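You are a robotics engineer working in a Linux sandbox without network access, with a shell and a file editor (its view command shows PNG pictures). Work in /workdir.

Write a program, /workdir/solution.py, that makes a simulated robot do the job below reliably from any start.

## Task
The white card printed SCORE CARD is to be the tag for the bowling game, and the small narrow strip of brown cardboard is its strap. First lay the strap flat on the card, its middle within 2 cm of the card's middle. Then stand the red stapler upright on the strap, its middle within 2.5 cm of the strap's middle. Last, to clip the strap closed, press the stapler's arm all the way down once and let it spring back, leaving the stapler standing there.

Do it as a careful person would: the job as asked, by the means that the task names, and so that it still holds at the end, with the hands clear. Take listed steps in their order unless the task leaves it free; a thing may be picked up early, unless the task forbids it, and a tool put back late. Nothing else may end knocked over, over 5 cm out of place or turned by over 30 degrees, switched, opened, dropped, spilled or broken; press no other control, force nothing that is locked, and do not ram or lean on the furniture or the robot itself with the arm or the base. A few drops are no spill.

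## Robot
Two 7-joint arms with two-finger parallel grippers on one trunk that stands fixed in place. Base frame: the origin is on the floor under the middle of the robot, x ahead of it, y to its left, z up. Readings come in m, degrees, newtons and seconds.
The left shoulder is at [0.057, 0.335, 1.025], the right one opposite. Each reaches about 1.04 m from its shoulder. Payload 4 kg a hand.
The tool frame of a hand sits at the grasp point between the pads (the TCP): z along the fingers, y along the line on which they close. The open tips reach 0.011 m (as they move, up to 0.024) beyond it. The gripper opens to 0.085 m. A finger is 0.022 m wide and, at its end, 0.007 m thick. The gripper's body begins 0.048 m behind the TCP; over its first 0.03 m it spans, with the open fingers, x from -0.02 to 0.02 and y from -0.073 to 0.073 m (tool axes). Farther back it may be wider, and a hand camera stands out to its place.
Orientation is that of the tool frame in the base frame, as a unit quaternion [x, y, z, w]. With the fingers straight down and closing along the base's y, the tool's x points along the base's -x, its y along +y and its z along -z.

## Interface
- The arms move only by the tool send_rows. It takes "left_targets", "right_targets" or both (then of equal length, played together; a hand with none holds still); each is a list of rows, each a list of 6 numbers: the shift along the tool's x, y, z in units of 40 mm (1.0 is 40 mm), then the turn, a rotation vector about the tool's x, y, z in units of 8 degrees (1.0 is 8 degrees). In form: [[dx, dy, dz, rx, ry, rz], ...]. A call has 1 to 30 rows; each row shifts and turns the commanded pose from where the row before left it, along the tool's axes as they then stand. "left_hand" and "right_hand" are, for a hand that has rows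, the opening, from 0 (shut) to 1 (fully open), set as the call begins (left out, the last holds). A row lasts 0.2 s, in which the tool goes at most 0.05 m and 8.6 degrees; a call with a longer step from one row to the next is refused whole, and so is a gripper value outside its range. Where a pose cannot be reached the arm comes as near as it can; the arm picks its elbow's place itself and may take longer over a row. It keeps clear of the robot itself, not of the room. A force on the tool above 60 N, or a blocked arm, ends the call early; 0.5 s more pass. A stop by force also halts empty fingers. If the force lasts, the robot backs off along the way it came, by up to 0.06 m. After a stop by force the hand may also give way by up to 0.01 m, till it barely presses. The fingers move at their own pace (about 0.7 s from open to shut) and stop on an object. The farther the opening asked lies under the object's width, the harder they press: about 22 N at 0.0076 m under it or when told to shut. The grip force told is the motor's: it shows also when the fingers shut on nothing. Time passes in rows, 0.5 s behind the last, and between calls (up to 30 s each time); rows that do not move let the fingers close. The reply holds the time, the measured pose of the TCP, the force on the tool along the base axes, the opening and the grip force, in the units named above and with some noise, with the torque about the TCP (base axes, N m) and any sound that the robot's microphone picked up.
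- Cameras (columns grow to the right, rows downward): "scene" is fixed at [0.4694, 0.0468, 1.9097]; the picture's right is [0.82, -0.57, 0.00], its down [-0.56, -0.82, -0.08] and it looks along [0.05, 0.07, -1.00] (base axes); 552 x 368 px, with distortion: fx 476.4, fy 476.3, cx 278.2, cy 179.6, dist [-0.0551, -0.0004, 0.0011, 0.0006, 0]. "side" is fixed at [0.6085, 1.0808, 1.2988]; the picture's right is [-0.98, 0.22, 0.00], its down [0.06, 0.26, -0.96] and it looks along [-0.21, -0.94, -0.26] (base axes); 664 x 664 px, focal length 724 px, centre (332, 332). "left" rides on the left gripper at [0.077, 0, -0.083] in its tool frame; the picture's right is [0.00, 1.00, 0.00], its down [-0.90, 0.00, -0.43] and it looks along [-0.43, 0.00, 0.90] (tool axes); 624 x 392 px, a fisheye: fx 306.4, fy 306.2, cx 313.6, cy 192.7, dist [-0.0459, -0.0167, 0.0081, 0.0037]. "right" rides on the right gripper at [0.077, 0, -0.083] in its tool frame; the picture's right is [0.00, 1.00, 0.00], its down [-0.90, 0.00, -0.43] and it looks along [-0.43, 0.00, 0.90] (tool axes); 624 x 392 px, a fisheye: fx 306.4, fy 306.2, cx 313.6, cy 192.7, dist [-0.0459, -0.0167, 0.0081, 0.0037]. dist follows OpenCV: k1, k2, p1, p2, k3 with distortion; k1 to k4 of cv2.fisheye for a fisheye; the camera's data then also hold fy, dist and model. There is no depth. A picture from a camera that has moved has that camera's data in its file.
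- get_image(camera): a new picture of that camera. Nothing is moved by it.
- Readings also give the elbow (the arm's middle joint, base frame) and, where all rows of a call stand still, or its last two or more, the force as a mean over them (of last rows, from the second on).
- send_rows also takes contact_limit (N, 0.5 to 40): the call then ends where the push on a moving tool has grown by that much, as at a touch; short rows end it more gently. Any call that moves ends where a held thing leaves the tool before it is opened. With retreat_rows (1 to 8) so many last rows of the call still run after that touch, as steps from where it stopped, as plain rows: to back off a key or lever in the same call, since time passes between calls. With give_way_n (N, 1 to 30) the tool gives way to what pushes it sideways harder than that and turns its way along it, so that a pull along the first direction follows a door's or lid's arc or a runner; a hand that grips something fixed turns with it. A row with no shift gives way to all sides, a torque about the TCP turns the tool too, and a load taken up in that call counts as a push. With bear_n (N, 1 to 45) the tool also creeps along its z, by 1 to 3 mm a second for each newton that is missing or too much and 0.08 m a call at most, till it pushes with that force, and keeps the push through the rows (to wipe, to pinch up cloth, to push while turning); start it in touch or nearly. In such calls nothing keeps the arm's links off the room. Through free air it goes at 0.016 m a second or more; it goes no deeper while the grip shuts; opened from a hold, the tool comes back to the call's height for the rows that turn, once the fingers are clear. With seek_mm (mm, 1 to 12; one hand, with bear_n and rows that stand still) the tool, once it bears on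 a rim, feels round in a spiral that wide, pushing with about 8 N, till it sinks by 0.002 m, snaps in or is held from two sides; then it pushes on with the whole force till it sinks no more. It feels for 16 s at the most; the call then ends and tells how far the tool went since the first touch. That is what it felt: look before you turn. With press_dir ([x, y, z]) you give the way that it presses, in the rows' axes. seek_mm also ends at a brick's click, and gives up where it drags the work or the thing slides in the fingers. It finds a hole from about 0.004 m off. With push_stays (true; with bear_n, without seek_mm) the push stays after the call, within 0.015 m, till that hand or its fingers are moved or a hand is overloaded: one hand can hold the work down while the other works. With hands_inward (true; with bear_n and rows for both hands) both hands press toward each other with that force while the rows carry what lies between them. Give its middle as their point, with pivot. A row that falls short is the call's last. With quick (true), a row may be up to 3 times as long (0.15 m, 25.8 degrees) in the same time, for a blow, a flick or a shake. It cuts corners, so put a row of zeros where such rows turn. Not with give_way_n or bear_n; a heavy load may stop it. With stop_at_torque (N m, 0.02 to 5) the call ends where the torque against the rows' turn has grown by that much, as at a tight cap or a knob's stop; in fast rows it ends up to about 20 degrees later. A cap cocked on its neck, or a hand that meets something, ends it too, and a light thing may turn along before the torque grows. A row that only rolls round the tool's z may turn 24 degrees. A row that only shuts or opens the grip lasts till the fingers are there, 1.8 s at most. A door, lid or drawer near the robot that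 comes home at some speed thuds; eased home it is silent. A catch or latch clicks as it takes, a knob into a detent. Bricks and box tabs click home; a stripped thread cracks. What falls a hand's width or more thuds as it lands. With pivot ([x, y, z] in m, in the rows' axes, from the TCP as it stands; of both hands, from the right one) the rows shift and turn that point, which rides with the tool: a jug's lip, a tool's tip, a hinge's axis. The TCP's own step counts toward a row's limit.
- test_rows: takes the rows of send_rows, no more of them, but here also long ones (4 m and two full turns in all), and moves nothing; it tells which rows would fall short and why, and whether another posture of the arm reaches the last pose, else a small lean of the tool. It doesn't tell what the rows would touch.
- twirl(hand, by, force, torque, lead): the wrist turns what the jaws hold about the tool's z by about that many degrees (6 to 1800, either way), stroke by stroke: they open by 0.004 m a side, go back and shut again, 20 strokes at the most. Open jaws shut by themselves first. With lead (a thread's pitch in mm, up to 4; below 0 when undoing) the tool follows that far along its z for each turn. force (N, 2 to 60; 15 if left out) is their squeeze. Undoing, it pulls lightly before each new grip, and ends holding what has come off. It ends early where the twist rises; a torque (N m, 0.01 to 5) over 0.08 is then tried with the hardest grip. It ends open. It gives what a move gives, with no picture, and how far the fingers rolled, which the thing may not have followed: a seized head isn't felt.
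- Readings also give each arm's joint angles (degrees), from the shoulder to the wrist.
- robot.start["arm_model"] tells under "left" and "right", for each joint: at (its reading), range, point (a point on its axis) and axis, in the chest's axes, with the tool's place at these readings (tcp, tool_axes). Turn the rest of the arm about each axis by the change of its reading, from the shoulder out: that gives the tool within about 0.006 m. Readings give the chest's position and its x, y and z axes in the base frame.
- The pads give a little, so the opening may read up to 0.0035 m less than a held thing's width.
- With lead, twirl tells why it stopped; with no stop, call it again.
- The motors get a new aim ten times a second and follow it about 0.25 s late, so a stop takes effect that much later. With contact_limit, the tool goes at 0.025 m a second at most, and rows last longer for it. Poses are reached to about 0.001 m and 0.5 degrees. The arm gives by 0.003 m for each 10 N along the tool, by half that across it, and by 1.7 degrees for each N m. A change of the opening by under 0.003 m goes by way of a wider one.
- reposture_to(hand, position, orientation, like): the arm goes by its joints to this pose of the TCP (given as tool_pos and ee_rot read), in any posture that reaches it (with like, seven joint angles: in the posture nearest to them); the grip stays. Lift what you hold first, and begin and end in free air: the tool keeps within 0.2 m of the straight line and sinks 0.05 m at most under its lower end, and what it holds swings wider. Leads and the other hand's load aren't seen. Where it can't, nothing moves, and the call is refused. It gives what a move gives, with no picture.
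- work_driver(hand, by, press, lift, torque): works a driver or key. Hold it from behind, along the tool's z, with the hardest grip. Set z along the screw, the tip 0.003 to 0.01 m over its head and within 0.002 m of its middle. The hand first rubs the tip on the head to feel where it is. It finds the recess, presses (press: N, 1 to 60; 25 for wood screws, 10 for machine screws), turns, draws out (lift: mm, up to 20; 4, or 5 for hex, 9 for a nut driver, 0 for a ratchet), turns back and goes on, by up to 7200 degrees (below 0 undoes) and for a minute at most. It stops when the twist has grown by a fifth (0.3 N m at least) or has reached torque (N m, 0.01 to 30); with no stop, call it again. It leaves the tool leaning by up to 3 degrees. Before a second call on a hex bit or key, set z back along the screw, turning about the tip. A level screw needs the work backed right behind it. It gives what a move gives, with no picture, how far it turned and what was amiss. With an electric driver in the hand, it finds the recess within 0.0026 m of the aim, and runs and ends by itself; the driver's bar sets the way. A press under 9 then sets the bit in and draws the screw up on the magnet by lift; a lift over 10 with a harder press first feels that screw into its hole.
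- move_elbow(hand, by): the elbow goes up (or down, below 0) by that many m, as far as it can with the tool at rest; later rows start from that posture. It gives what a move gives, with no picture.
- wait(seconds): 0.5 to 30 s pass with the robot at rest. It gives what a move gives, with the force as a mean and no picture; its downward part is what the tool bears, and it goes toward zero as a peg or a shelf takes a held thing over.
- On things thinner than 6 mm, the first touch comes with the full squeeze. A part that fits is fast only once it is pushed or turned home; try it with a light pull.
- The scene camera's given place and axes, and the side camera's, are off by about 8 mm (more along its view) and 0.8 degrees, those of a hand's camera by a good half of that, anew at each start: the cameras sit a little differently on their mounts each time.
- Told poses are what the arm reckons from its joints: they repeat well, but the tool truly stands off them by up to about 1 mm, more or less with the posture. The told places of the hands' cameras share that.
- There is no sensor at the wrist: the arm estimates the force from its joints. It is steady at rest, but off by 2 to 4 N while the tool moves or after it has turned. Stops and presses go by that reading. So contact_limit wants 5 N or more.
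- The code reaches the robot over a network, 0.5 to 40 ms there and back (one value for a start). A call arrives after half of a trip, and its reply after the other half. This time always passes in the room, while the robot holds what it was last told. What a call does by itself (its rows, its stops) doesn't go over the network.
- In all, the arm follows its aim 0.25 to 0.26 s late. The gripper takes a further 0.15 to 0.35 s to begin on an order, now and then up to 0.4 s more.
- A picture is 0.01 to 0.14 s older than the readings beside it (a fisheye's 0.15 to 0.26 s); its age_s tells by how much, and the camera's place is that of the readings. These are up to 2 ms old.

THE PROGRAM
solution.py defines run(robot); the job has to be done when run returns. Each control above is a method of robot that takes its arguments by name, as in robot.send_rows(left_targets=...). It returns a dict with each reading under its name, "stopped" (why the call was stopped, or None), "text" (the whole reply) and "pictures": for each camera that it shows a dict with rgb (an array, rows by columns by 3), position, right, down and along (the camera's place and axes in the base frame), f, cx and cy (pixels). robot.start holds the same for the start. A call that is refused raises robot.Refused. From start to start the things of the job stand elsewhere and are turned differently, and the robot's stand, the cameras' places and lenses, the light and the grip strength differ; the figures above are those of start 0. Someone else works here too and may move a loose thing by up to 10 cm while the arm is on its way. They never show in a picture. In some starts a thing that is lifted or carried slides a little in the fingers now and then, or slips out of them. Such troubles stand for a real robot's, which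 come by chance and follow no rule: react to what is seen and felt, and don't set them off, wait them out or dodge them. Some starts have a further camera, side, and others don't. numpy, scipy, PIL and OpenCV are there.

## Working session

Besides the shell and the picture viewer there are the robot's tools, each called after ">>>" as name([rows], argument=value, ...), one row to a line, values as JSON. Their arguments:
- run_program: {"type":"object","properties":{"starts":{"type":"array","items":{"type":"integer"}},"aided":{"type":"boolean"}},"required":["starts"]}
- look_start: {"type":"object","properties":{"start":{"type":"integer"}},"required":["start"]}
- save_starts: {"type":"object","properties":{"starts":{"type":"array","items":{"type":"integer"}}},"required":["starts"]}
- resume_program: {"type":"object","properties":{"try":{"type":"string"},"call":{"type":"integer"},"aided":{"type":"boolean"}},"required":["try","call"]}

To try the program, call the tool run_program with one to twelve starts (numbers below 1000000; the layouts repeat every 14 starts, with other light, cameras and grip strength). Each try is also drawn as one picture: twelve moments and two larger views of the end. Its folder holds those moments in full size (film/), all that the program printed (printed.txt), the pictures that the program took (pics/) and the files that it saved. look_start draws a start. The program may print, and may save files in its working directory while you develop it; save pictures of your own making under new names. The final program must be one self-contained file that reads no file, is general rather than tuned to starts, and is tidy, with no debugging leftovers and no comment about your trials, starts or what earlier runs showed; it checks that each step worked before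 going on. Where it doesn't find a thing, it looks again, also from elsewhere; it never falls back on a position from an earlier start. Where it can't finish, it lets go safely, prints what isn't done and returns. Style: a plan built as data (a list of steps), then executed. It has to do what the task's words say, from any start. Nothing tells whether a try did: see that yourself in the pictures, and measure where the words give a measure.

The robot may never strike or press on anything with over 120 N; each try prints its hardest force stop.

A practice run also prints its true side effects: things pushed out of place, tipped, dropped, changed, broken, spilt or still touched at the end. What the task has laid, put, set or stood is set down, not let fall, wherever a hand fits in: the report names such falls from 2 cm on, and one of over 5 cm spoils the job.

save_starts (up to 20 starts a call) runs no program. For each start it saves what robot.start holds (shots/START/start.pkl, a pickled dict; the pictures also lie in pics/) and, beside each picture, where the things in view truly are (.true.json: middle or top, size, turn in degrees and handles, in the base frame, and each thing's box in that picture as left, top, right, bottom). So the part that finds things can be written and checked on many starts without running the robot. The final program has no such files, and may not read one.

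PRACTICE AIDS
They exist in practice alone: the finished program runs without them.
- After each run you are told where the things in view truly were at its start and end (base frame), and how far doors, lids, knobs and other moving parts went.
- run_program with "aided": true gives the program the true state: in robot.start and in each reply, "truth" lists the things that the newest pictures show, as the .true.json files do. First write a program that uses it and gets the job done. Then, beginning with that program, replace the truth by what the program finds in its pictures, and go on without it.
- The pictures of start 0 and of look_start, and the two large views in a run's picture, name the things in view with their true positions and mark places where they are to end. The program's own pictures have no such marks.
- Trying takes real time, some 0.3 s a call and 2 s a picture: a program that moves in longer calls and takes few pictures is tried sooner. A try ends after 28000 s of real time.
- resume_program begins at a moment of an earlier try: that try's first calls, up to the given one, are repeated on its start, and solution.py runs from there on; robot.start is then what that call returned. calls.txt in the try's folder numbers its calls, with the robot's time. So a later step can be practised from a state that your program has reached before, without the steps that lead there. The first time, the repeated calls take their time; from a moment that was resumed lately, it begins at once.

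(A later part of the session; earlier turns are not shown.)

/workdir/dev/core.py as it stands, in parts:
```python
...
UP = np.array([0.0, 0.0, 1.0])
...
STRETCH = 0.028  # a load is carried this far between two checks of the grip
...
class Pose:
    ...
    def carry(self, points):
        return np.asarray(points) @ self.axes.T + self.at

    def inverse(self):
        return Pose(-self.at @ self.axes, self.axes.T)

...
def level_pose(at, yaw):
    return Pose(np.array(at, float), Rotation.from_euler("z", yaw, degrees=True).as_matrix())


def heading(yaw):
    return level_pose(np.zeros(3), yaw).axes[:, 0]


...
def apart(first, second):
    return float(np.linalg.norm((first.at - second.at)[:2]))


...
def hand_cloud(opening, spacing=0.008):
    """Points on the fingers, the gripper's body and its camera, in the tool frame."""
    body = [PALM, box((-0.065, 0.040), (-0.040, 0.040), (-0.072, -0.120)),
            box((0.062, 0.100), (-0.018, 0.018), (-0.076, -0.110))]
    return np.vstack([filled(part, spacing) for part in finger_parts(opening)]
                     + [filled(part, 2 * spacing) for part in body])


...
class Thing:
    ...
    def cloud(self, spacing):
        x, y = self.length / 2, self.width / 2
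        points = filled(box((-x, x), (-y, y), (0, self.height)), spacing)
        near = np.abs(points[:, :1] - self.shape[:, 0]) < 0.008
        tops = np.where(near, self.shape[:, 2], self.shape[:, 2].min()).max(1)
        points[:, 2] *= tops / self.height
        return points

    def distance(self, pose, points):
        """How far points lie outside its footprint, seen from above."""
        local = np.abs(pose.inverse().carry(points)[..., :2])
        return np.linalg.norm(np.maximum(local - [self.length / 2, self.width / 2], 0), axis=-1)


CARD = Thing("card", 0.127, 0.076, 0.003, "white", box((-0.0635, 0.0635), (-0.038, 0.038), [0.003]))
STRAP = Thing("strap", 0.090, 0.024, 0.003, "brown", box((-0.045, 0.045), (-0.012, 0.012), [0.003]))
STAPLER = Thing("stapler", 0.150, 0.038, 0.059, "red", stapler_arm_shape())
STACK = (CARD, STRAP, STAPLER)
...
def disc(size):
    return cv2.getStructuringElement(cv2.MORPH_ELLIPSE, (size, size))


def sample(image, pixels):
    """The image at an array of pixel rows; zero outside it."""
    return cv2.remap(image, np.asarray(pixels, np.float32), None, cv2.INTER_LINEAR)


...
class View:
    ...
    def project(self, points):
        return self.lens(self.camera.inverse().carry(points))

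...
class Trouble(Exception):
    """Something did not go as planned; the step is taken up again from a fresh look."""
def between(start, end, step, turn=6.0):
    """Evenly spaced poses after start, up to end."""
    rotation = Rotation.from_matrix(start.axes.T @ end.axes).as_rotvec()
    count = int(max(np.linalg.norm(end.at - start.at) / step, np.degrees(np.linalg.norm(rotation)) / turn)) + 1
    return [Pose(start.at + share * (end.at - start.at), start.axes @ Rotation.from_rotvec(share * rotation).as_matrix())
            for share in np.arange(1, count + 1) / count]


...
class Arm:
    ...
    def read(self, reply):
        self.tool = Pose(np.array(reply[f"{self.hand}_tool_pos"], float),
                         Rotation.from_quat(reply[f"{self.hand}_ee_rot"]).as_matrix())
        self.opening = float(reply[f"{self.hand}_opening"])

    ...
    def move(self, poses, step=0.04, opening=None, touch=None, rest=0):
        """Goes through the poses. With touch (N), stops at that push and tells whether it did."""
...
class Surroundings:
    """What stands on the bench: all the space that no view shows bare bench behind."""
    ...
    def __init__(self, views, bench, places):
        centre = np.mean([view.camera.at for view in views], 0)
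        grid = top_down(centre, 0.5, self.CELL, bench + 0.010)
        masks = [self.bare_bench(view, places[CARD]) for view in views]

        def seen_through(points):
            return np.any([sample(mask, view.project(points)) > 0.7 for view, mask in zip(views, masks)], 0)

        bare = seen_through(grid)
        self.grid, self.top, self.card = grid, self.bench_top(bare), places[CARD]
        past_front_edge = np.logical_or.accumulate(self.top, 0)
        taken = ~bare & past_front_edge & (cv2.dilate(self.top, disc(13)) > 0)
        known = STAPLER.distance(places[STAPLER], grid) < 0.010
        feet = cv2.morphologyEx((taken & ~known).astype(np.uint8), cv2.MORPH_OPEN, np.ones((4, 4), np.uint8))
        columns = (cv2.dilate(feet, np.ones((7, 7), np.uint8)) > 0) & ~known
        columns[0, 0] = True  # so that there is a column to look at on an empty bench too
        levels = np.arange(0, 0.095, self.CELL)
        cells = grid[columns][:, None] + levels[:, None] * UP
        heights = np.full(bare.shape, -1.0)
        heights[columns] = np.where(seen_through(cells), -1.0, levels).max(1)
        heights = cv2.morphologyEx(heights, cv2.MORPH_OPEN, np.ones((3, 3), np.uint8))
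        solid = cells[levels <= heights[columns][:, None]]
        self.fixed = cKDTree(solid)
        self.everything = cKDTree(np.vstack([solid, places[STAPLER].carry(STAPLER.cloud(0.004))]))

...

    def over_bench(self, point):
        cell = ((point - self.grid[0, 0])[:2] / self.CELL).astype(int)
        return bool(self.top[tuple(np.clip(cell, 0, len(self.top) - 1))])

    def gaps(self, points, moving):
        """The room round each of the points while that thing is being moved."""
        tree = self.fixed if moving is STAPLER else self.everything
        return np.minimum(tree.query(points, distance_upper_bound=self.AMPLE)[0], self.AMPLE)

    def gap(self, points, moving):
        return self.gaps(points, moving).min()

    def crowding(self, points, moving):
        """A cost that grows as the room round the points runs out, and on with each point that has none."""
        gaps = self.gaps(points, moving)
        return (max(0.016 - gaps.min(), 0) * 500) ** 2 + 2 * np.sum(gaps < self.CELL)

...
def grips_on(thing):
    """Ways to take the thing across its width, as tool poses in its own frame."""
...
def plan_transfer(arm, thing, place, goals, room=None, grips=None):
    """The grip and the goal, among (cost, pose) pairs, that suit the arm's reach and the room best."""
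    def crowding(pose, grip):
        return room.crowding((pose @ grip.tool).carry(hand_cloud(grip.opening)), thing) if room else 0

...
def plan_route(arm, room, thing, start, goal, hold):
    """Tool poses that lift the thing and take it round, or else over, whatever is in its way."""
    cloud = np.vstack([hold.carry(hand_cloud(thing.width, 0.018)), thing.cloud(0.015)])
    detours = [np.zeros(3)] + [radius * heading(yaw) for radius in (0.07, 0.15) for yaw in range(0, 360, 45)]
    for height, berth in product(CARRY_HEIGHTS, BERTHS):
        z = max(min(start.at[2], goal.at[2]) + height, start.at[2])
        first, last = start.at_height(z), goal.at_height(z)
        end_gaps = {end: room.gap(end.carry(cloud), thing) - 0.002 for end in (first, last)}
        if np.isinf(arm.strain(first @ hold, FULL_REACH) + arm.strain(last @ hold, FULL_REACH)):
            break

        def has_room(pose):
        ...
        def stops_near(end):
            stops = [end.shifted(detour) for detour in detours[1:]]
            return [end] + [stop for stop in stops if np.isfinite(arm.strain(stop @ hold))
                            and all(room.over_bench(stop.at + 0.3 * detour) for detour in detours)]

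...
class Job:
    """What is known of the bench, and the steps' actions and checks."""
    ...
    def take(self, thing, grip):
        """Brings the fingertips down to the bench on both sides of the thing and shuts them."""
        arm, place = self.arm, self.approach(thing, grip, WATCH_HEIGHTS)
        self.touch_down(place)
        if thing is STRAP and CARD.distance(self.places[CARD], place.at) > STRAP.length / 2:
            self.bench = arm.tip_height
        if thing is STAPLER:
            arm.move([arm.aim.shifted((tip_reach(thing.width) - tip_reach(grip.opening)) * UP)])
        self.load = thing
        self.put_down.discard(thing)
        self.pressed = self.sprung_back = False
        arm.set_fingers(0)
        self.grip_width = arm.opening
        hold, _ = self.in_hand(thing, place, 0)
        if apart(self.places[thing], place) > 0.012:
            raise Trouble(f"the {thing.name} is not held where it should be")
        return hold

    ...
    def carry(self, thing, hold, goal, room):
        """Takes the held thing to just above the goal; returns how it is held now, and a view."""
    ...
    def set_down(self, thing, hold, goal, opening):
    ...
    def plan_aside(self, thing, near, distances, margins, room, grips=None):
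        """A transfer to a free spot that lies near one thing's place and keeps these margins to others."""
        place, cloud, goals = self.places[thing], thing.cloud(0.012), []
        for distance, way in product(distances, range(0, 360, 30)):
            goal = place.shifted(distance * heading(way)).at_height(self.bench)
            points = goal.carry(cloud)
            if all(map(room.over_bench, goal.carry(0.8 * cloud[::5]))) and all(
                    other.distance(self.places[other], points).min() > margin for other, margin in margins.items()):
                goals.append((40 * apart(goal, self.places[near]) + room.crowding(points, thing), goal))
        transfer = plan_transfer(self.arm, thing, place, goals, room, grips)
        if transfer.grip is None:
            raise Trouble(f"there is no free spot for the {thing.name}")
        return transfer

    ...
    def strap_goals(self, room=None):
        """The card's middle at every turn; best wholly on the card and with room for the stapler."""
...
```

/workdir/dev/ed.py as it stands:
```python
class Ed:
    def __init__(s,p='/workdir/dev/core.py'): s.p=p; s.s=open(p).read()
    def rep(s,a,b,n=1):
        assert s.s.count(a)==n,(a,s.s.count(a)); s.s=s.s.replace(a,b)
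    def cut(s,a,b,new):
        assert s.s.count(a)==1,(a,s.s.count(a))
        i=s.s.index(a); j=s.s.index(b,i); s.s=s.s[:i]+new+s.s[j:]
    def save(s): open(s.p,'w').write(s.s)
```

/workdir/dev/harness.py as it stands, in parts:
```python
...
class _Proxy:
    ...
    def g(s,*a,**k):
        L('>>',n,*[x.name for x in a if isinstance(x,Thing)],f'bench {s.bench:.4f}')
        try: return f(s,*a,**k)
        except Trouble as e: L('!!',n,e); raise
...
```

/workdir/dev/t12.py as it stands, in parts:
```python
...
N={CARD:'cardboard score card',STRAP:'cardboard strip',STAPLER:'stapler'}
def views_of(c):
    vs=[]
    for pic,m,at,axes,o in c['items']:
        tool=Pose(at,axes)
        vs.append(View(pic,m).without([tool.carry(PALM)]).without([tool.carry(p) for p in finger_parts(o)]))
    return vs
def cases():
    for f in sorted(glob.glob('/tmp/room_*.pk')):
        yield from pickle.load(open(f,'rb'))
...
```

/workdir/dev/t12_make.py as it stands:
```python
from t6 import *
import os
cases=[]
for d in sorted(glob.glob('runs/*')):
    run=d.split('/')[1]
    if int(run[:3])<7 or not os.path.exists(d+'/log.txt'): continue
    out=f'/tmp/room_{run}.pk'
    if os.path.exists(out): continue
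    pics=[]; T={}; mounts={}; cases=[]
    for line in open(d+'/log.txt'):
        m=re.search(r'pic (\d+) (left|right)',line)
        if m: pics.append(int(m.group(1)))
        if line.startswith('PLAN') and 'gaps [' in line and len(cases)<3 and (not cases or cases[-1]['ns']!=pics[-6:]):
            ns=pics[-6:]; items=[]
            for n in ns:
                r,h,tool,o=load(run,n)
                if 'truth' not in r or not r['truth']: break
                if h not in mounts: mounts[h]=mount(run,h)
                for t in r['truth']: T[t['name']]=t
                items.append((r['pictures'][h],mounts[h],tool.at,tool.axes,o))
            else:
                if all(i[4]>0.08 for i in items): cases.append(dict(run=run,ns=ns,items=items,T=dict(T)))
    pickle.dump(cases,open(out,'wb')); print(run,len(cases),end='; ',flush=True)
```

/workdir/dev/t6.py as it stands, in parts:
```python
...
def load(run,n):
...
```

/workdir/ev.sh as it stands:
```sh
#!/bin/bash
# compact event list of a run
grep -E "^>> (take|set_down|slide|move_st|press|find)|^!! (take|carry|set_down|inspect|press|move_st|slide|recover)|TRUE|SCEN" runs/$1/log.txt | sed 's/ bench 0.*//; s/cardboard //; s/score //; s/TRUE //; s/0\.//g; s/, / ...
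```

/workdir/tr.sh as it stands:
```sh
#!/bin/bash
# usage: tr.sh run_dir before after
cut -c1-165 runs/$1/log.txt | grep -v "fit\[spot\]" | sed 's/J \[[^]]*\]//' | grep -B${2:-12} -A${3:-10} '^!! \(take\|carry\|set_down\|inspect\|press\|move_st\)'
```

```bash
cd /workdir && grep -H "TRUE" runs/014_*/log.txt | grep -v -E "cardboard strip|score card|TRUE stapler|TRUE ARM" | cut -c1-150; grep -H "TRUE ARM" runs/01[234]_*/log.txt;  grep -H "stapler.*gaps \[" runs/014_*/log.txt | sed 's/.*_start//; s/.log.txt:PLAN//; s/grip \(.......\).*tilt \([0-9.]*\) 0\.0\(..\).*goal.*gaps/ \1 \2 \3/; s/np.float64//g' | tr '\n' ';'; echo; ./ev.sh 014_start50; ./ev.sh 014_start15; ./ev.sh 014_start43; ./ev.sh 014_start49; grep ROUTE runs/014_start50/log.txt;  ./tr.sh 014_start50 14 5 | cut -c1-150
```

```text
15 left stapler cost 54.7  [-46.6  129.0 49 [(6.2), (30.0)] 0.2s;15 right stapler cost 54.7  [-46.6  129.0 49 [(6.2), (30.0)] 0.3s;15 left stapler cost 54.7  [-46.6  129.0 49 [(6.2), (30.0)] 0.2s;15 left stapler cost 43.0  [-46.6  129.0 49 [(9.0), (24.6)] 0.2s;15 right stapler cost 43.0  [-46.6  129.0 49 [(9.0), (24.6)] 0.3s;15 left stapler cost 43.0  [-46.6  129.0 49 [(9.0), (24.6)] 0.2s;43 left stapler cost 65.5  [-46.6  129.0 49 [(4.5), (30.0)] 0.2s;43 right stapler cost 65.5  [-46.6  129.0 49 [(4.5), (30.0)] 0.3s;43 left stapler cost 65.5  [-46.6  129.0 49 [(4.5), (30.0)] 0.2s;49 left stapler cost 2.4  [ 0.  0 180.0 55 [(30.0), (30.0)] 0.6s;49 left stapler cost 4.1  [-9.1   153.0 55 [(30.0), (30.0)] 0.1s;49 right stapler cost 2.8  [-5.2   165.0 55 [(30.0), (30.0)] 0.1s;49 right stapler cost 2.8  [-5.2   165.0 55 [(30.0), (30.0)] 0.1s;49 left stapler cost 3.6  [-9.1   153.0 55 [(30.0), (30.0)] 0.0s;49 right stapler cost 1.7  [-2.8   172.0 55 [(30.0), (30.0)] 0.1s;49 right stapler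 cost 1.7  [-2.8   172.0 55 [(30.0), (30.0)] 0.1s;50 left stapler cost 2.2  [-7.2   159.0 55 [(30.0), (30.0)] 0.5s;50 right stapler cost 2.8  [-9.1   153.0 55 [(30.0), (30.0)] 0.5s;50 left stapler cost 2.2  [-7.2   159.0 55 [(30.0), (30.0)] 0.5s;50 left stapler cost 4.8  [-2.8   172.0 55 [(30.0), (30.0)] 0.6s;50 left stapler cost 2.7  [-7.2   159.0 55 [(30.0), (30.0)] 0.4s;50 right stapler cost 2.7  [-9.1   153.0 55 [(30.0), (30.0)] 0.4s;50 left stapler cost 2.7  [-7.2   159.0 55 [(30.0), (30.0)] 0.4s;53 right stapler cost 4.5  [-7.2   159.0 55 [(30.0), (30.0)] 0.1s;53 left stapler cost 3.4  [-7.2   159.0 55 [(30.0), (30.0)] 0.1s;53 right stapler cost 5.9  [-7.2   159.0 55 [(30.0), (30.0)] 0.0s;53 left stapler cost 3.4  [-7.2   159.0 55 [(30.0), (30.0)] 0.1s;57 left stapler cost 74.1  [-36.6  129.0 49 [(3.8), (13.0)] 0.1s;57 right stapler cost 74.1  [-36.6  129.0 49 [(3.8), (13.0)] 0.2s;57 left stapler cost 74.1  [-36.6  129.0 49 [(3.8), (13.0)] 0.1s;71 left stapler cost 59.3  [-46.6  129.0 49 [(5.3), (30.0)] 0.1s;71 right stapler cost 59.3  [-46.6  129.0 49 [(5.3), (30.0)] 0.2s;71 left stapler cost 59.3  [-46.6  129.0 49 [(5.3), (30.0)] 0.1s;85 left stapler cost 53.4  [-46.6  129.0 49 [(6.4), (30.0)] 0.2s;85 right stapler cost 53.4  [-46.6  129.0 49 [(6.4), (30.0)] 0.3s;85 left stapler cost 53.4  [-46.6  129.0 49 [(6.4), (30.0)] 0.2s;
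 strip [548 067 882] 180 0; card [744 023 882] -116.0 0; stapler [592 003 896] 180 0;>> find_things;>> take strap; strip [548 068 882] 179.0 0; strip [743 023 906] -176.0 0;>> set_down strap; strip [745 023 885] -176.0 0;>> take stapler; stapler [592 004 896] 180 0; strip [753 025 885] -173.0 0; card [751 025 881] -114.0 0; stapler [676 057 898] -177.0 2;!! carry the stapler slid in the fingers;>> move_stapler_aside;>> take stapler; strip [756 026 885] -175.0 0; card [753 027 882] -116.0 0; stapler [676 058 898] -176.0 2; strip [755 026 885] -175.0 0; stapler [589 106 923] -177.0 1;>> set_down stapler; stapler [59 107 896] -177.0 0;>> take stapler; stapler [589 107 896] -176.0 0; stapler [743 1 921] -175.0 0; stapler [749 025 925] -175.0 0;>> set_down stapler; strip [756 026 885] -175.0 0; card [753 027 881] -116.0 0; stapler [749 025 902] -175.0 0;>> press_stapler;
 strip [49 08 882] 180 0; card [706 153 882] 148.0 0; stapler [766 -057 896] 180 0;>> find_things;>> take strap; strip [49 08 882] 180 1; strip [706 153 906] -175.0 1;>> set_down strap; strip [708 153 885] -176.0 0;>> take stapler; stapler [766 -055 896] 179.0 0; stapler [767 -054 902] 179.0 1;!! carry the stapler slid in the fingers; stapler [767 -055 896] 180 0;>> take stapler; stapler [767 -052 896] 179.0 0; stapler [707 078 921] -176.0 1; stapler [7 154 927] -175.0 1;>> set_down stapler; strip [707 153 885] -176.0 0; card [706 153 881] 148.0 0; stapler [7 155 902] -175.0 0;>> press_stapler; card [706 152 881] 148.0 0;
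 strip [49 08 882] 180 0; card [706 153 882] 148.0 0; stapler [766 -057 896] 180 0;>> find_things;>> take strap; strip [49 079 882] -180 0; strip [706 153 906] -175.0 0;>> set_down strap; strip [708 154 885] -176.0 0;>> take stapler; stapler [766 -054 896] 179.0 0; stapler [709 079 919] -175.0 4; stapler [701 155 927] -175.0 4;>> set_down stapler; card [706 152 881] 148.0 0; stapler [699 154 902] -175.0 0;>> press_stapler;
 strip [709 151 882] 180 0; card [614 -218 882] -107.0 0; stapler [655 087 896] 180 0;>> find_things;>> move_stapler_aside;>> take stapler; stapler [665 039 896] -160 0;!! take the stapler is no longer where it was;!! move_stapler_aside the stapler is no longer where it was;>> take strap; strip [709 15 882] -180 0; strip [614 -217 976] 157.0 0;>> set_down strap; strip [614 -219 885] 157.0 0;>> take stapler; stapler [664 039 896] -160 0; stapler [659 -014 896] -174.0 0;!! carry the stapler slid in the fingers;>> take stapler; stapler [64 -146 921] 157.0 0; stapler [609 -216 928] 156.0 0;>> set_down stapler; card [614 -218 881] -107.0 0; stapler [609 -216 902] 156.0 0;>> press_stapler; stapler [61 -216 902] 156.0 0;
ROUTE [[549.0, 68.0, 907.0], [549.0, 138.0, 907.0], [744.0, 93.0, 907.0], [744.0, 23.0, 907.0]] 0.1s
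ROUTE [[592.0, 4.0, 905.0], [733.0, 96.0, 905.0]] 0.0s
ROUTE [[676.0, 59.0, 905.0], [589.0, 107.0, 905.0]] 0.0s
ROUTE [[590.0, 108.0, 905.0], [743.0, 100.0, 905.0]] 0.0s
ROUTE [[744.0, 100.0, 911.0], [749.0, 26.0, 911.0]] 0.0s
      TRUE stapler [0.592, 0.004, 0.896] 180.0 0
    fit[in_hand] stapler 1 [592.2   4.3 879.7] yaw -0.1 tilt 0.0 view 0.68 agree 1.00 err [0.2 0.3]
>> carry stapler bench 0.8797
ROUTE [[592.0, 4.0, 905.0], [733.0, 96.0, 905.0]] 0.0s
  #78 114.5 send l n=4 c=None [0.5857, 0.0041, 0.9305] F [0.6, -0.8, -3.2] w 0.038   
  #79 115.5 send l n=2 c=None [0.605, 0.0177, 0.9303] F [-0.2, -1.2, -2.8] w 0.038   
  #80 116.4 send l n=2 c=None [0.6255, 0.0307, 0.9296] F [-1.1, 0.0, -2.0] w 0.038   
  #81 117.3 send l n=2 c=None [0.6461, 0.0439, 0.9299] F [-1.2, -0.8, -3.3] w 0.038   
  #82 118.5 send l n=2 c=None [0.6664, 0.0565, 0.9307] F [0.4, -1.5, 2.5] w 0.0357   
  #83 pic 25 left
      TRUE cardboard strip [0.753, 0.025, 0.885] -173.0 0
      TRUE cardboard score card [0.751, 0.025, 0.881] -114.0 0
      TRUE stapler [0.676, 0.057, 0.898] -177.0 2
    fit[in_hand] stapler 1 [675.8  57.4 881.9] yaw 3.2 tilt 0.0 view 0.84 agree 1.00 err [-0.2  0.4]
!! carry the stapler slid in the fingers
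!! stand_stapler the stapler slid in the fingers
>> recover bench 0.8797
  #84 119.3 send l n=1 c=6 [0.6664, 0.0564, 0.9306] F [0.0, 0.6, 3.2] w 0.0357   
  #85 120.4 send l n=1 c=None [0.6664, 0.0567, 0.9283] F [0.3, -0.3, -0.5] w 0.0499   
  #86 122.2 send l n=6 c=None [0.6662, 0.057, 1.0177] F [1.0, 1.5, -1.9] w 0.0499   
```

```bash
cd /workdir && python - <<'E'
import glob,re
n=0
for f in sorted(glob.glob('runs/01[0-4]_*/log.txt')):
    for l in open(f):
        if l.startswith('>> carry'): what=l.split()[2]
        if l.startswith('ROUTE'):
            n+=1; r=eval(l[6:l.rindex(']')+1])
            if r[0][2]>915: print(f,what,l.strip())
print(n)
E
python dev/t12_make.py
cat > dev/t18.py <<'E'
from t12 import *
import time,core
class R: pass
rb=R(); rb.start=pickle.load(open('shots/0/start.pkl','rb'))
rng=np.random.default_rng(0); seen=set(); from collections import Counter
for c in reversed(list(cases())):
    lay=int(c['run'].split('start')[1])%14
    T=c['T']
    if lay in seen or c['ns'][0]!=1 or not all(n in T for n in N.values()): continue
    seen.add(lay)
    base={k:level_pose([*T[n]['centre'][:2],0.88],T[n]['yaw']+180) for k,n in N.items()}
    room=Surroundings(views_of(c),0.88,base); out=Counter(); t0=time.time()
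    for i in range(10):
        places=dict(base); k=(STRAP,STAPLER)[i%2]
        if i: places[k]=level_pose(base[k].at+rng.uniform(.04,.1)*heading(rng.uniform(0,360)),base[k].yaw+rng.uniform(-20,20))
        pts=places[k].carry(k.cloud(0.01))
        if room.gap(pts,STAPLER)<0.005 or any(o.distance(places[o],pts).min()<0.005 for o in STACK if o is not k) or not room.over_bench(places[k].at-[0.03,0,0]): continue
        room.everything=cKDTree(np.vstack([room.fixed.data,places[STAPLER].carry(STAPLER.cloud(0.004))]))
        job=Job(rb); job.places=places
        arm,t=min(((a,plan_transfer(a,STRAP,places[STRAP],job.strap_goals(room),room)) for a in job.arms),key=lambda x:x[1].cost)
        if not t.grip: out['none']+=1; continue
        hand = np.vstack([(pose @ t.grip.tool).carry(hand_cloud(t.grip.opening)) for pose in (places[STRAP], t.goal)])
        if room.gap(hand,STRAP)<0.004: out['aside']+=1; continue
        try: r=plan_route(arm,room,STRAP,places[STRAP],t.goal,t.grip.tool); out[round(((r[0]@t.grip.tool.inverse()).at[2]-.88)*1000)]+=1
        except Trouble: out['noway']+=1
    print(lay,dict(out),round(time.time()-t0),flush=True)
E
python dev/t18.py
```

```text
runs/012_start21/log.txt strap ROUTE [[709.0, 153.0, 953.0], [859.0, 153.0, 953.0], [722.0, -112.0, 953.0], [616.0, -218.0, 953.0]] 0.6s
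runs/012_start35/log.txt strap ROUTE [[708.0, 151.0, 978.0], [614.0, -220.0, 978.0]] 1.0s
runs/014_start49/log.txt strap ROUTE [[709.0, 150.0, 976.0], [614.0, -218.0, 976.0]] 2.2s
159
014_start15 3; 014_start43 2; 014_start49 3; 014_start50 3; 014_start53 3; 014_start57 2; 014_start71 2; 014_start85 2; 1 {25: 8} 10
11 {'aside': 1, 25: 3} 6
8 {'aside': 1, 25: 2} 4
7 {'aside': 1, 25: 4, 45: 1, 95: 1} 11
13 {25: 8} 14
9 {25: 5} 6
6 {25: 6} 5
5 {25: 6} 5
4 {25: 1} 1
3 {25: 5} 11
12 {25: 7} 5
10 {25: 5} 7
2 {25: 7} 7
0 {25: 6} 9
```

```bash
cd /workdir && cat > dev/t19.py <<'E'
from t12 import *
class R: pass
rb=R(); rb.start=pickle.load(open('shots/0/start.pkl','rb'))
for c in cases():
    T=c['T']
    if int(c['run'].split('start')[1])%14!=7: continue
    places={k:level_pose([*T[n]['centre'][:2],0.88],T[n]['yaw']+180) for k,n in N.items()}
    room=Surroundings(views_of(c),0.88,places); job=Job(rb); job.places=places
    print(c['run'],c['ns'][0],places[STAPLER].at,round(places[STAPLER].yaw),end=': ')
    for arm in job.arms:
      for lean in (0,39,45,51):
        t=plan_transfer(arm,STRAP,places[STRAP],job.strap_goals(room),room,[g for g in grips_on(STRAP) if 180.1-g.tool.tilt>=lean])
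        if not t.grip: continue
        try: r=plan_route(arm,room,STRAP,places[STRAP],t.goal,t.grip.tool); h=round(((r[0]@t.grip.tool.inverse()).at[2]-.88)*1000)
        except Trouble: h=None
        print(arm.hand[0],round(180-t.grip.tool.tilt),round(t.cost),h,end=' | ')
    print()
E
python dev/t19.py; ./ev.sh 012_start35; ./ev.sh 012_start21
```

```text
012_start21 1 [0.655 0.087 0.88 ] 0: l 21 153 95 | l 39 186 45 | l 45 210 70 | l 51 243 70 | r 27 165 95 | r 39 184 95 | r 45 208 95 | r 51 240 95 | 
012_start21 4 [0.655 0.087 0.88 ] 0: l 21 153 95 | l 39 186 95 | l 45 210 95 | l 51 243 95 | r 27 165 95 | r 39 184 95 | r 45 208 95 | r 51 240 95 | 
012_start21 12 [0.663 0.034 0.88 ] 22: l 27 9 25 | l 39 13 45 | l 45 16 70 | l 51 19 70 | r 33 9 95 | r 39 9 95 | r 45 12 95 | r 51 15 95 | 
012_start35 1 [0.655 0.087 0.88 ] 0: l 21 153 95 | l 39 186 95 | l 45 210 95 | l 51 243 95 | r 27 165 95 | r 39 184 95 | r 45 208 95 | r 51 240 95 | 
012_start35 4 [0.655 0.087 0.88 ] 0: l 21 153 95 | l 39 186 95 | l 45 210 95 | l 51 243 95 | r 27 165 95 | r 39 184 95 | r 45 208 95 | r 51 240 95 | 
012_start35 15 [0.657 0.026 0.88 ] 0: l 27 8 70 | l 39 12 70 | l 45 15 70 | l 51 18 70 | r 33 10 95 | r 39 10 70 | r 45 13 70 | r 51 16 70 | 
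014_start49 1 [0.655 0.087 0.88 ] 0: l 21 153 95 | l 39 186 95 | l 45 210 95 | l 51 243 95 | r 27 165 95 | r 39 184 95 | r 45 208 95 | r 51 240 95 | 
014_start49 4 [0.655 0.087 0.88 ] 0: l 21 153 95 | l 39 186 95 | l 45 210 95 | l 51 243 95 | r 27 165 95 | r 39 184 95 | r 45 208 95 | r 51 240 95 | 
014_start49 11 [0.665 0.039 0.88 ] 20: l 27 9 95 | l 39 13 95 | l 45 16 95 | l 51 19 95 | r 33 9 95 | r 39 9 95 | r 45 12 95 | r 51 15 95 | 
 strip [709 151 882] 180 0; card [614 -218 882] -107.0 0; stapler [655 087 896] 180 0;>> find_things;>> move_stapler_aside;>> take stapler; stapler [657 026 921] -180 0;>> set_down stapler; stapler [657 026 896] -180 0;>> take strap; strip [709 152 882] -180 0; strip [616 -221 975] 97.0 0;>> set_down strap; strip [615 -219 885] 97.0 0;>> take stapler; stapler [716 04 896] 178.0 0;!! take the stapler is no longer where it was;>> take stapler; stapler [716 045 896] -180 0; stapler [617 -216 92] 97.0 0;>> set_down stapler; strip [615 -22 885] 96.0 0; card [614 -219 881] -107.0 0; stapler [617 -215 902] 97.0 0;>> press_stapler; stapler [617 -214 902] 97.0 0;
 strip [709 151 882] 180 0; card [614 -218 882] -107.0 0; stapler [655 087 896] 180 0;>> find_things;>> move_stapler_aside;>> take stapler; stapler [663 034 896] -158.0 0;!! take the stapler is no longer where it was;!! move_stapler_aside the stapler is no longer where it was;>> take strap; strip [709 153 882] 179.0 0; strip [615 -218 952] 157.0 0;>> set_down strap; strip [613 -219 885] 156.0 0;>> take stapler; stapler [662 035 896] -158.0 0; stapler [637 -148 922] 157.0 0; stapler [606 -218 928] 156.0 1;>> set_down stapler; card [614 -218 881] -107.0 0; stapler [606 -217 902] 156.0 0;>> press_stapler;
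```

```bash
cd /workdir && python - <<'E'
import sys; sys.path.insert(0,'dev')
from ed import Ed
e=Ed()
e.rep('''                goals.append((40 * apart(goal, self.places[near]) + room.crowding(points, thing), goal))
''','''                cost = 40 * apart(goal, self.places[near]) + room.crowding(points, thing)
                goals.append((cost + (100 * self.intrusion(goal) if thing is STAPLER else 0), goal))
''')
e.rep('''    def plan_aside(self''','''    def intrusion(self, stapler):
        """How far a stapler that stands there is too near the strap's straight way to the card."""
        way = np.linspace(self.places[STRAP].at, self.places[CARD].at, 40)
        return max(0.13 - np.linalg.norm(way - stapler.at, axis=1).min(), 0)

    def plan_aside(self''')
e.rep('''        self.set_down(STAPLER, hold, goal, grip.opening)
''','''        self.set_down(STAPLER, hold, goal, grip.opening)
        self.stapler_set_aside = True
''')
e.rep('''        self.pressed = self.sprung_back = False

    # -- finding''','''        self.stapler_set_aside = self.pressed = self.sprung_back = False

    # -- finding''')
e.rep('''        hand = np.vstack([(pose @ transfer.grip.tool).carry(hand_cloud(transfer.grip.opening))
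                          for pose in (place, transfer.goal)])
''','')
e.rep('''        if room.gap(hand, STRAP) < min(0.004, room.gap(hand, STAPLER)):
''','''        if self.stapler_hinders(transfer, room):
''')
e.rep('''    def lay_strap(self):''','''    def stapler_hinders(self, transfer, room):
        """Whether the hand would touch the stapler at either end, or have to lift the strap high over it."""
        place, (_, grip, goal) = self.places[STRAP], transfer
        hand = np.vstack([(pose @ grip.tool).carry(hand_cloud(grip.opening)) for pose in (place, goal)])
        if room.gap(hand, STRAP) < min(0.004, room.gap(hand, STAPLER)):
            return True
        if self.stapler_set_aside or not self.intrusion(self.places[STAPLER]):
            return False
        route = plan_route(self.arm, room, STRAP, place, goal, grip.tool)
        return not route or route[0].at[2] - (place @ grip.tool).at[2] > 0.05

    def lay_strap(self):''')
e.rep('''    raise Trouble(f"there is no free way for the {thing.name}")
''','''    return []
''')
e.rep('''        lifted, *route = plan_route(arm, room, thing, self.places[thing], goal, hold)
        try:
            arm.move([lifted], step=0.008)
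            for stop in chain(*(between(*leg, STRETCH, 30) for leg in zip([lifted] + route, route))):
''','''        route = plan_route(arm, room, thing, self.places[thing], goal, hold)
        if not route:
            raise Trouble(f"there is no free way for the {thing.name}")
        try:
            arm.move(route[:1], step=0.008)
            for stop in chain(*(between(*leg, STRETCH, 30) for leg in zip(route, route[1:]))):
''')
e.rep('or else over, whatever is in its way."""','or else over, what is in its way; none if it can\'t be."""')
e.save()
E
cat > dev/t20.py <<'E'
from t12 import *
class R: pass
rb=R(); rb.start=pickle.load(open('shots/0/start.pkl','rb'))
prev=None
for c in cases():
    T=c['T']
    if c['ns'][0]==1: prev=c
    if c['ns'][0]!=4 or int(c['run'][:3])<12: continue
    places={k:level_pose([*T[n]['centre'][:2],0.88],T[n]['yaw']+180) for k,n in N.items()}
    room=Surroundings(views_of(c)[3:],0.88,places); job=Job(rb); job.places=places
    t=job.plan_aside(STAPLER, STAPLER, (0.06, 0.10, 0.14, 0.19), {CARD: 0.04, STRAP: 0.07}, room)
    print(c['run'],places[STAPLER].at,'->',t.goal.at.round(3),round(t.cost),round(180-t.grip.tool.tilt),end=' ')
    places[STAPLER]=t.goal; room=Surroundings(views_of(prev),0.88,places)
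    for arm in job.arms:
        t=plan_transfer(arm,STRAP,places[STRAP],job.strap_goals(room),room)
        r=plan_route(arm,room,STRAP,places[STRAP],t.goal,t.grip.tool); h=r and round(((r[0]@t.grip.tool.inverse()).at[2]-.88)*1000)
        print(arm.hand[0],round(180-t.grip.tool.tilt),round(t.cost),h,end=' | ')
    print()
E
python dev/t20.py
```

```text
012_start21 [0.655 0.087 0.88 ] -> [0.655 0.277 0.88 ] 8 0 l 27 134 95 | r 33 182 95 | 
012_start25 [0.545 0.129 0.88 ] -> [0.545 0.189 0.88 ] 2 0 l 21 94 25 | r 8 71 25 | 
012_start35 [0.655 0.087 0.88 ] -> [0.655 0.277 0.88 ] 8 0 l 21 77 95 | r 33 109 95 | 
012_start39 [0.545 0.129 0.88 ] -> [0.575 0.181 0.88 ] 3 0 l 51 94 95 | r 51 97 95 | 
014_start49 [0.655 0.087 0.88 ] -> [0.655 0.277 0.88 ] 8 0 l 27 99 95 | r 33 147 95 | 
014_start53 [0.545 0.129 0.88 ] -> [0.545 0.189 0.88 ] 3 8 l 21 114 25 | r 8 86 25 | 
```

```bash
cd /workdir && python - <<'E'
import sys; sys.path.insert(0,'dev')
from ed import Ed
e=Ed()
e.rep('''        past_front_edge =''','''        brown = np.max([sample(view.colours["brown"] * view.clear, view.project(grid - 0.007 * UP))
                        for view in views], 0)
        self.cardboard = cv2.morphologyEx((brown > 0.4).astype(np.uint8), cv2.MORPH_OPEN, disc(3))
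        past_front_edge =''')
e.cut('    def over_bench(self','    def gaps(','''    def cells(self, points):
        return tuple(np.clip((points - self.grid[0, 0])[..., :2] / self.CELL, 0, len(self.grid) - 1).astype(int).T)

    def over_bench(self, points):
        return bool(np.all(self.top[self.cells(points)]))

    def over_cardboard(self, points):
        return bool(np.any(self.cardboard[self.cells(points)]))

''')
e.rep("all(room.over_bench(stop.at + 0.3 * detour) for detour in detours)]","room.over_bench(stop.at + 0.3 * detours)]")
e.rep("detours = [np.zeros(3)] + [radius * heading(yaw) for radius in (0.07, 0.15) for yaw in range(0, 360, 45)]","detours = np.array([radius * heading(yaw) for radius in (0.07, 0.15) for yaw in range(0, 360, 45)])")
e.rep("for detour in detours[1:]]","for detour in detours]")
e.rep("all(map(room.over_bench, goal.carry(0.8 * cloud[::5])))","room.over_bench(goal.carry(0.8 * cloud))")
e.rep('''                goals.append((cost + (100 * self.intrusion(goal) if thing is STAPLER else 0), goal))
''','''                if thing is STAPLER:
                    cost += 100 * self.intrusion(goal) + 8 * room.over_cardboard(points)
                goals.append((cost, goal))
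''')
e.save()
s=open('dev/t20.py').read()
s=s[:s.index("    places[STAPLER]=t.goal")]+'''    print(); im=np.dstack([room.top*60,room.top*60,room.cardboard*255]).astype(np.uint8); im[room.cells(room.fixed.data)]=(0,255,255); im[room.cells(t.goal.carry(STAPLER.cloud(0.004)))]=(0,255,0); im[room.cells(places[CARD].carry(CARD.cloud(0.004)))]=255; ims.append(cv2.resize(im,None,fx=2,fy=2,interpolation=0)[80:330])
cv2.imwrite('/tmp/a.png',np.vstack([np.hstack(ims[:3]),np.hstack(ims[3:6])]))
'''
open('dev/t20.py','w').write(s.replace('prev=None','prev=None; ims=[]'))
E
python dev/t20.py
```

```text
012_start21 [0.655 0.087 0.88 ] -> [0.655 0.277 0.88 ] 8 0 
012_start25 [0.545 0.129 0.88 ] -> [0.545 0.189 0.88 ] 2 0 
012_start35 [0.655 0.087 0.88 ] -> [0.625 0.035 0.88 ] 10 0 
012_start39 [0.545 0.129 0.88 ] -> [0.575 0.181 0.88 ] 3 0 
014_start49 [0.655 0.087 0.88 ] -> [0.625 0.035 0.88 ] 10 0 
014_start53 [0.545 0.129 0.88 ] -> [0.545 0.189 0.88 ] 3 8 
```

View /tmp/a.png

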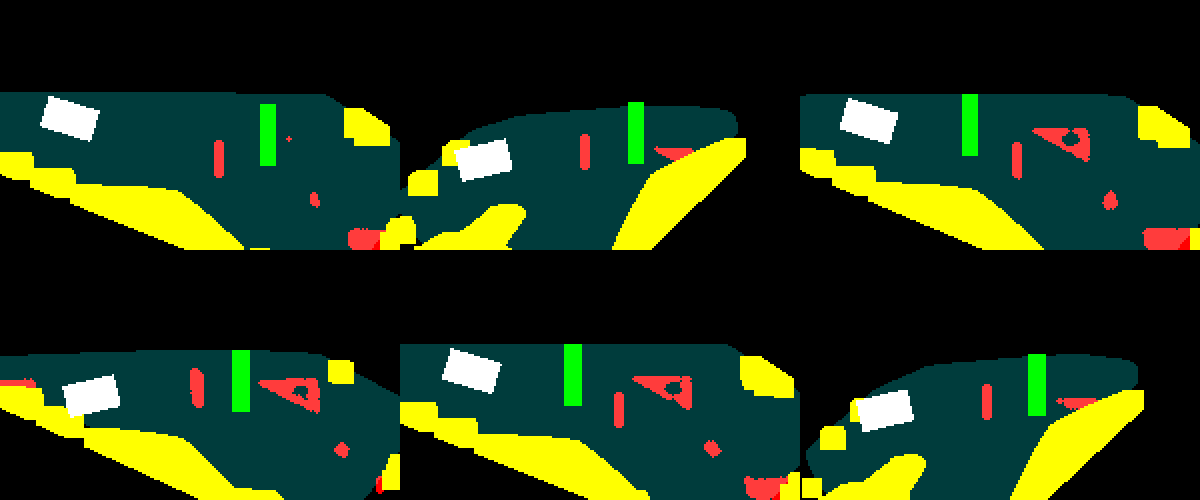

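```bash
cd /workdir && sed -i 's/(brown > 0.4)/(brown > 0.3)/' dev/core.py && python dev/t20.py && cat dev/core.py dev/harness.py > solution.py && python -c "import solution"
```

```text
012_start21 [0.655 0.087 0.88 ] -> [0.625 0.035 0.88 ] 10 0 
012_start25 [0.545 0.129 0.88 ] -> [0.545 0.189 0.88 ] 2 0 
012_start35 [0.655 0.087 0.88 ] -> [0.625 0.035 0.88 ] 10 0 
012_start39 [0.545 0.129 0.88 ] -> [0.575 0.181 0.88 ] 3 0 
014_start49 [0.655 0.087 0.88 ] -> [0.625 0.035 0.88 ] 10 0 
014_start53 [0.545 0.129 0.88 ] -> [0.545 0.189 0.88 ] 3 8 
```

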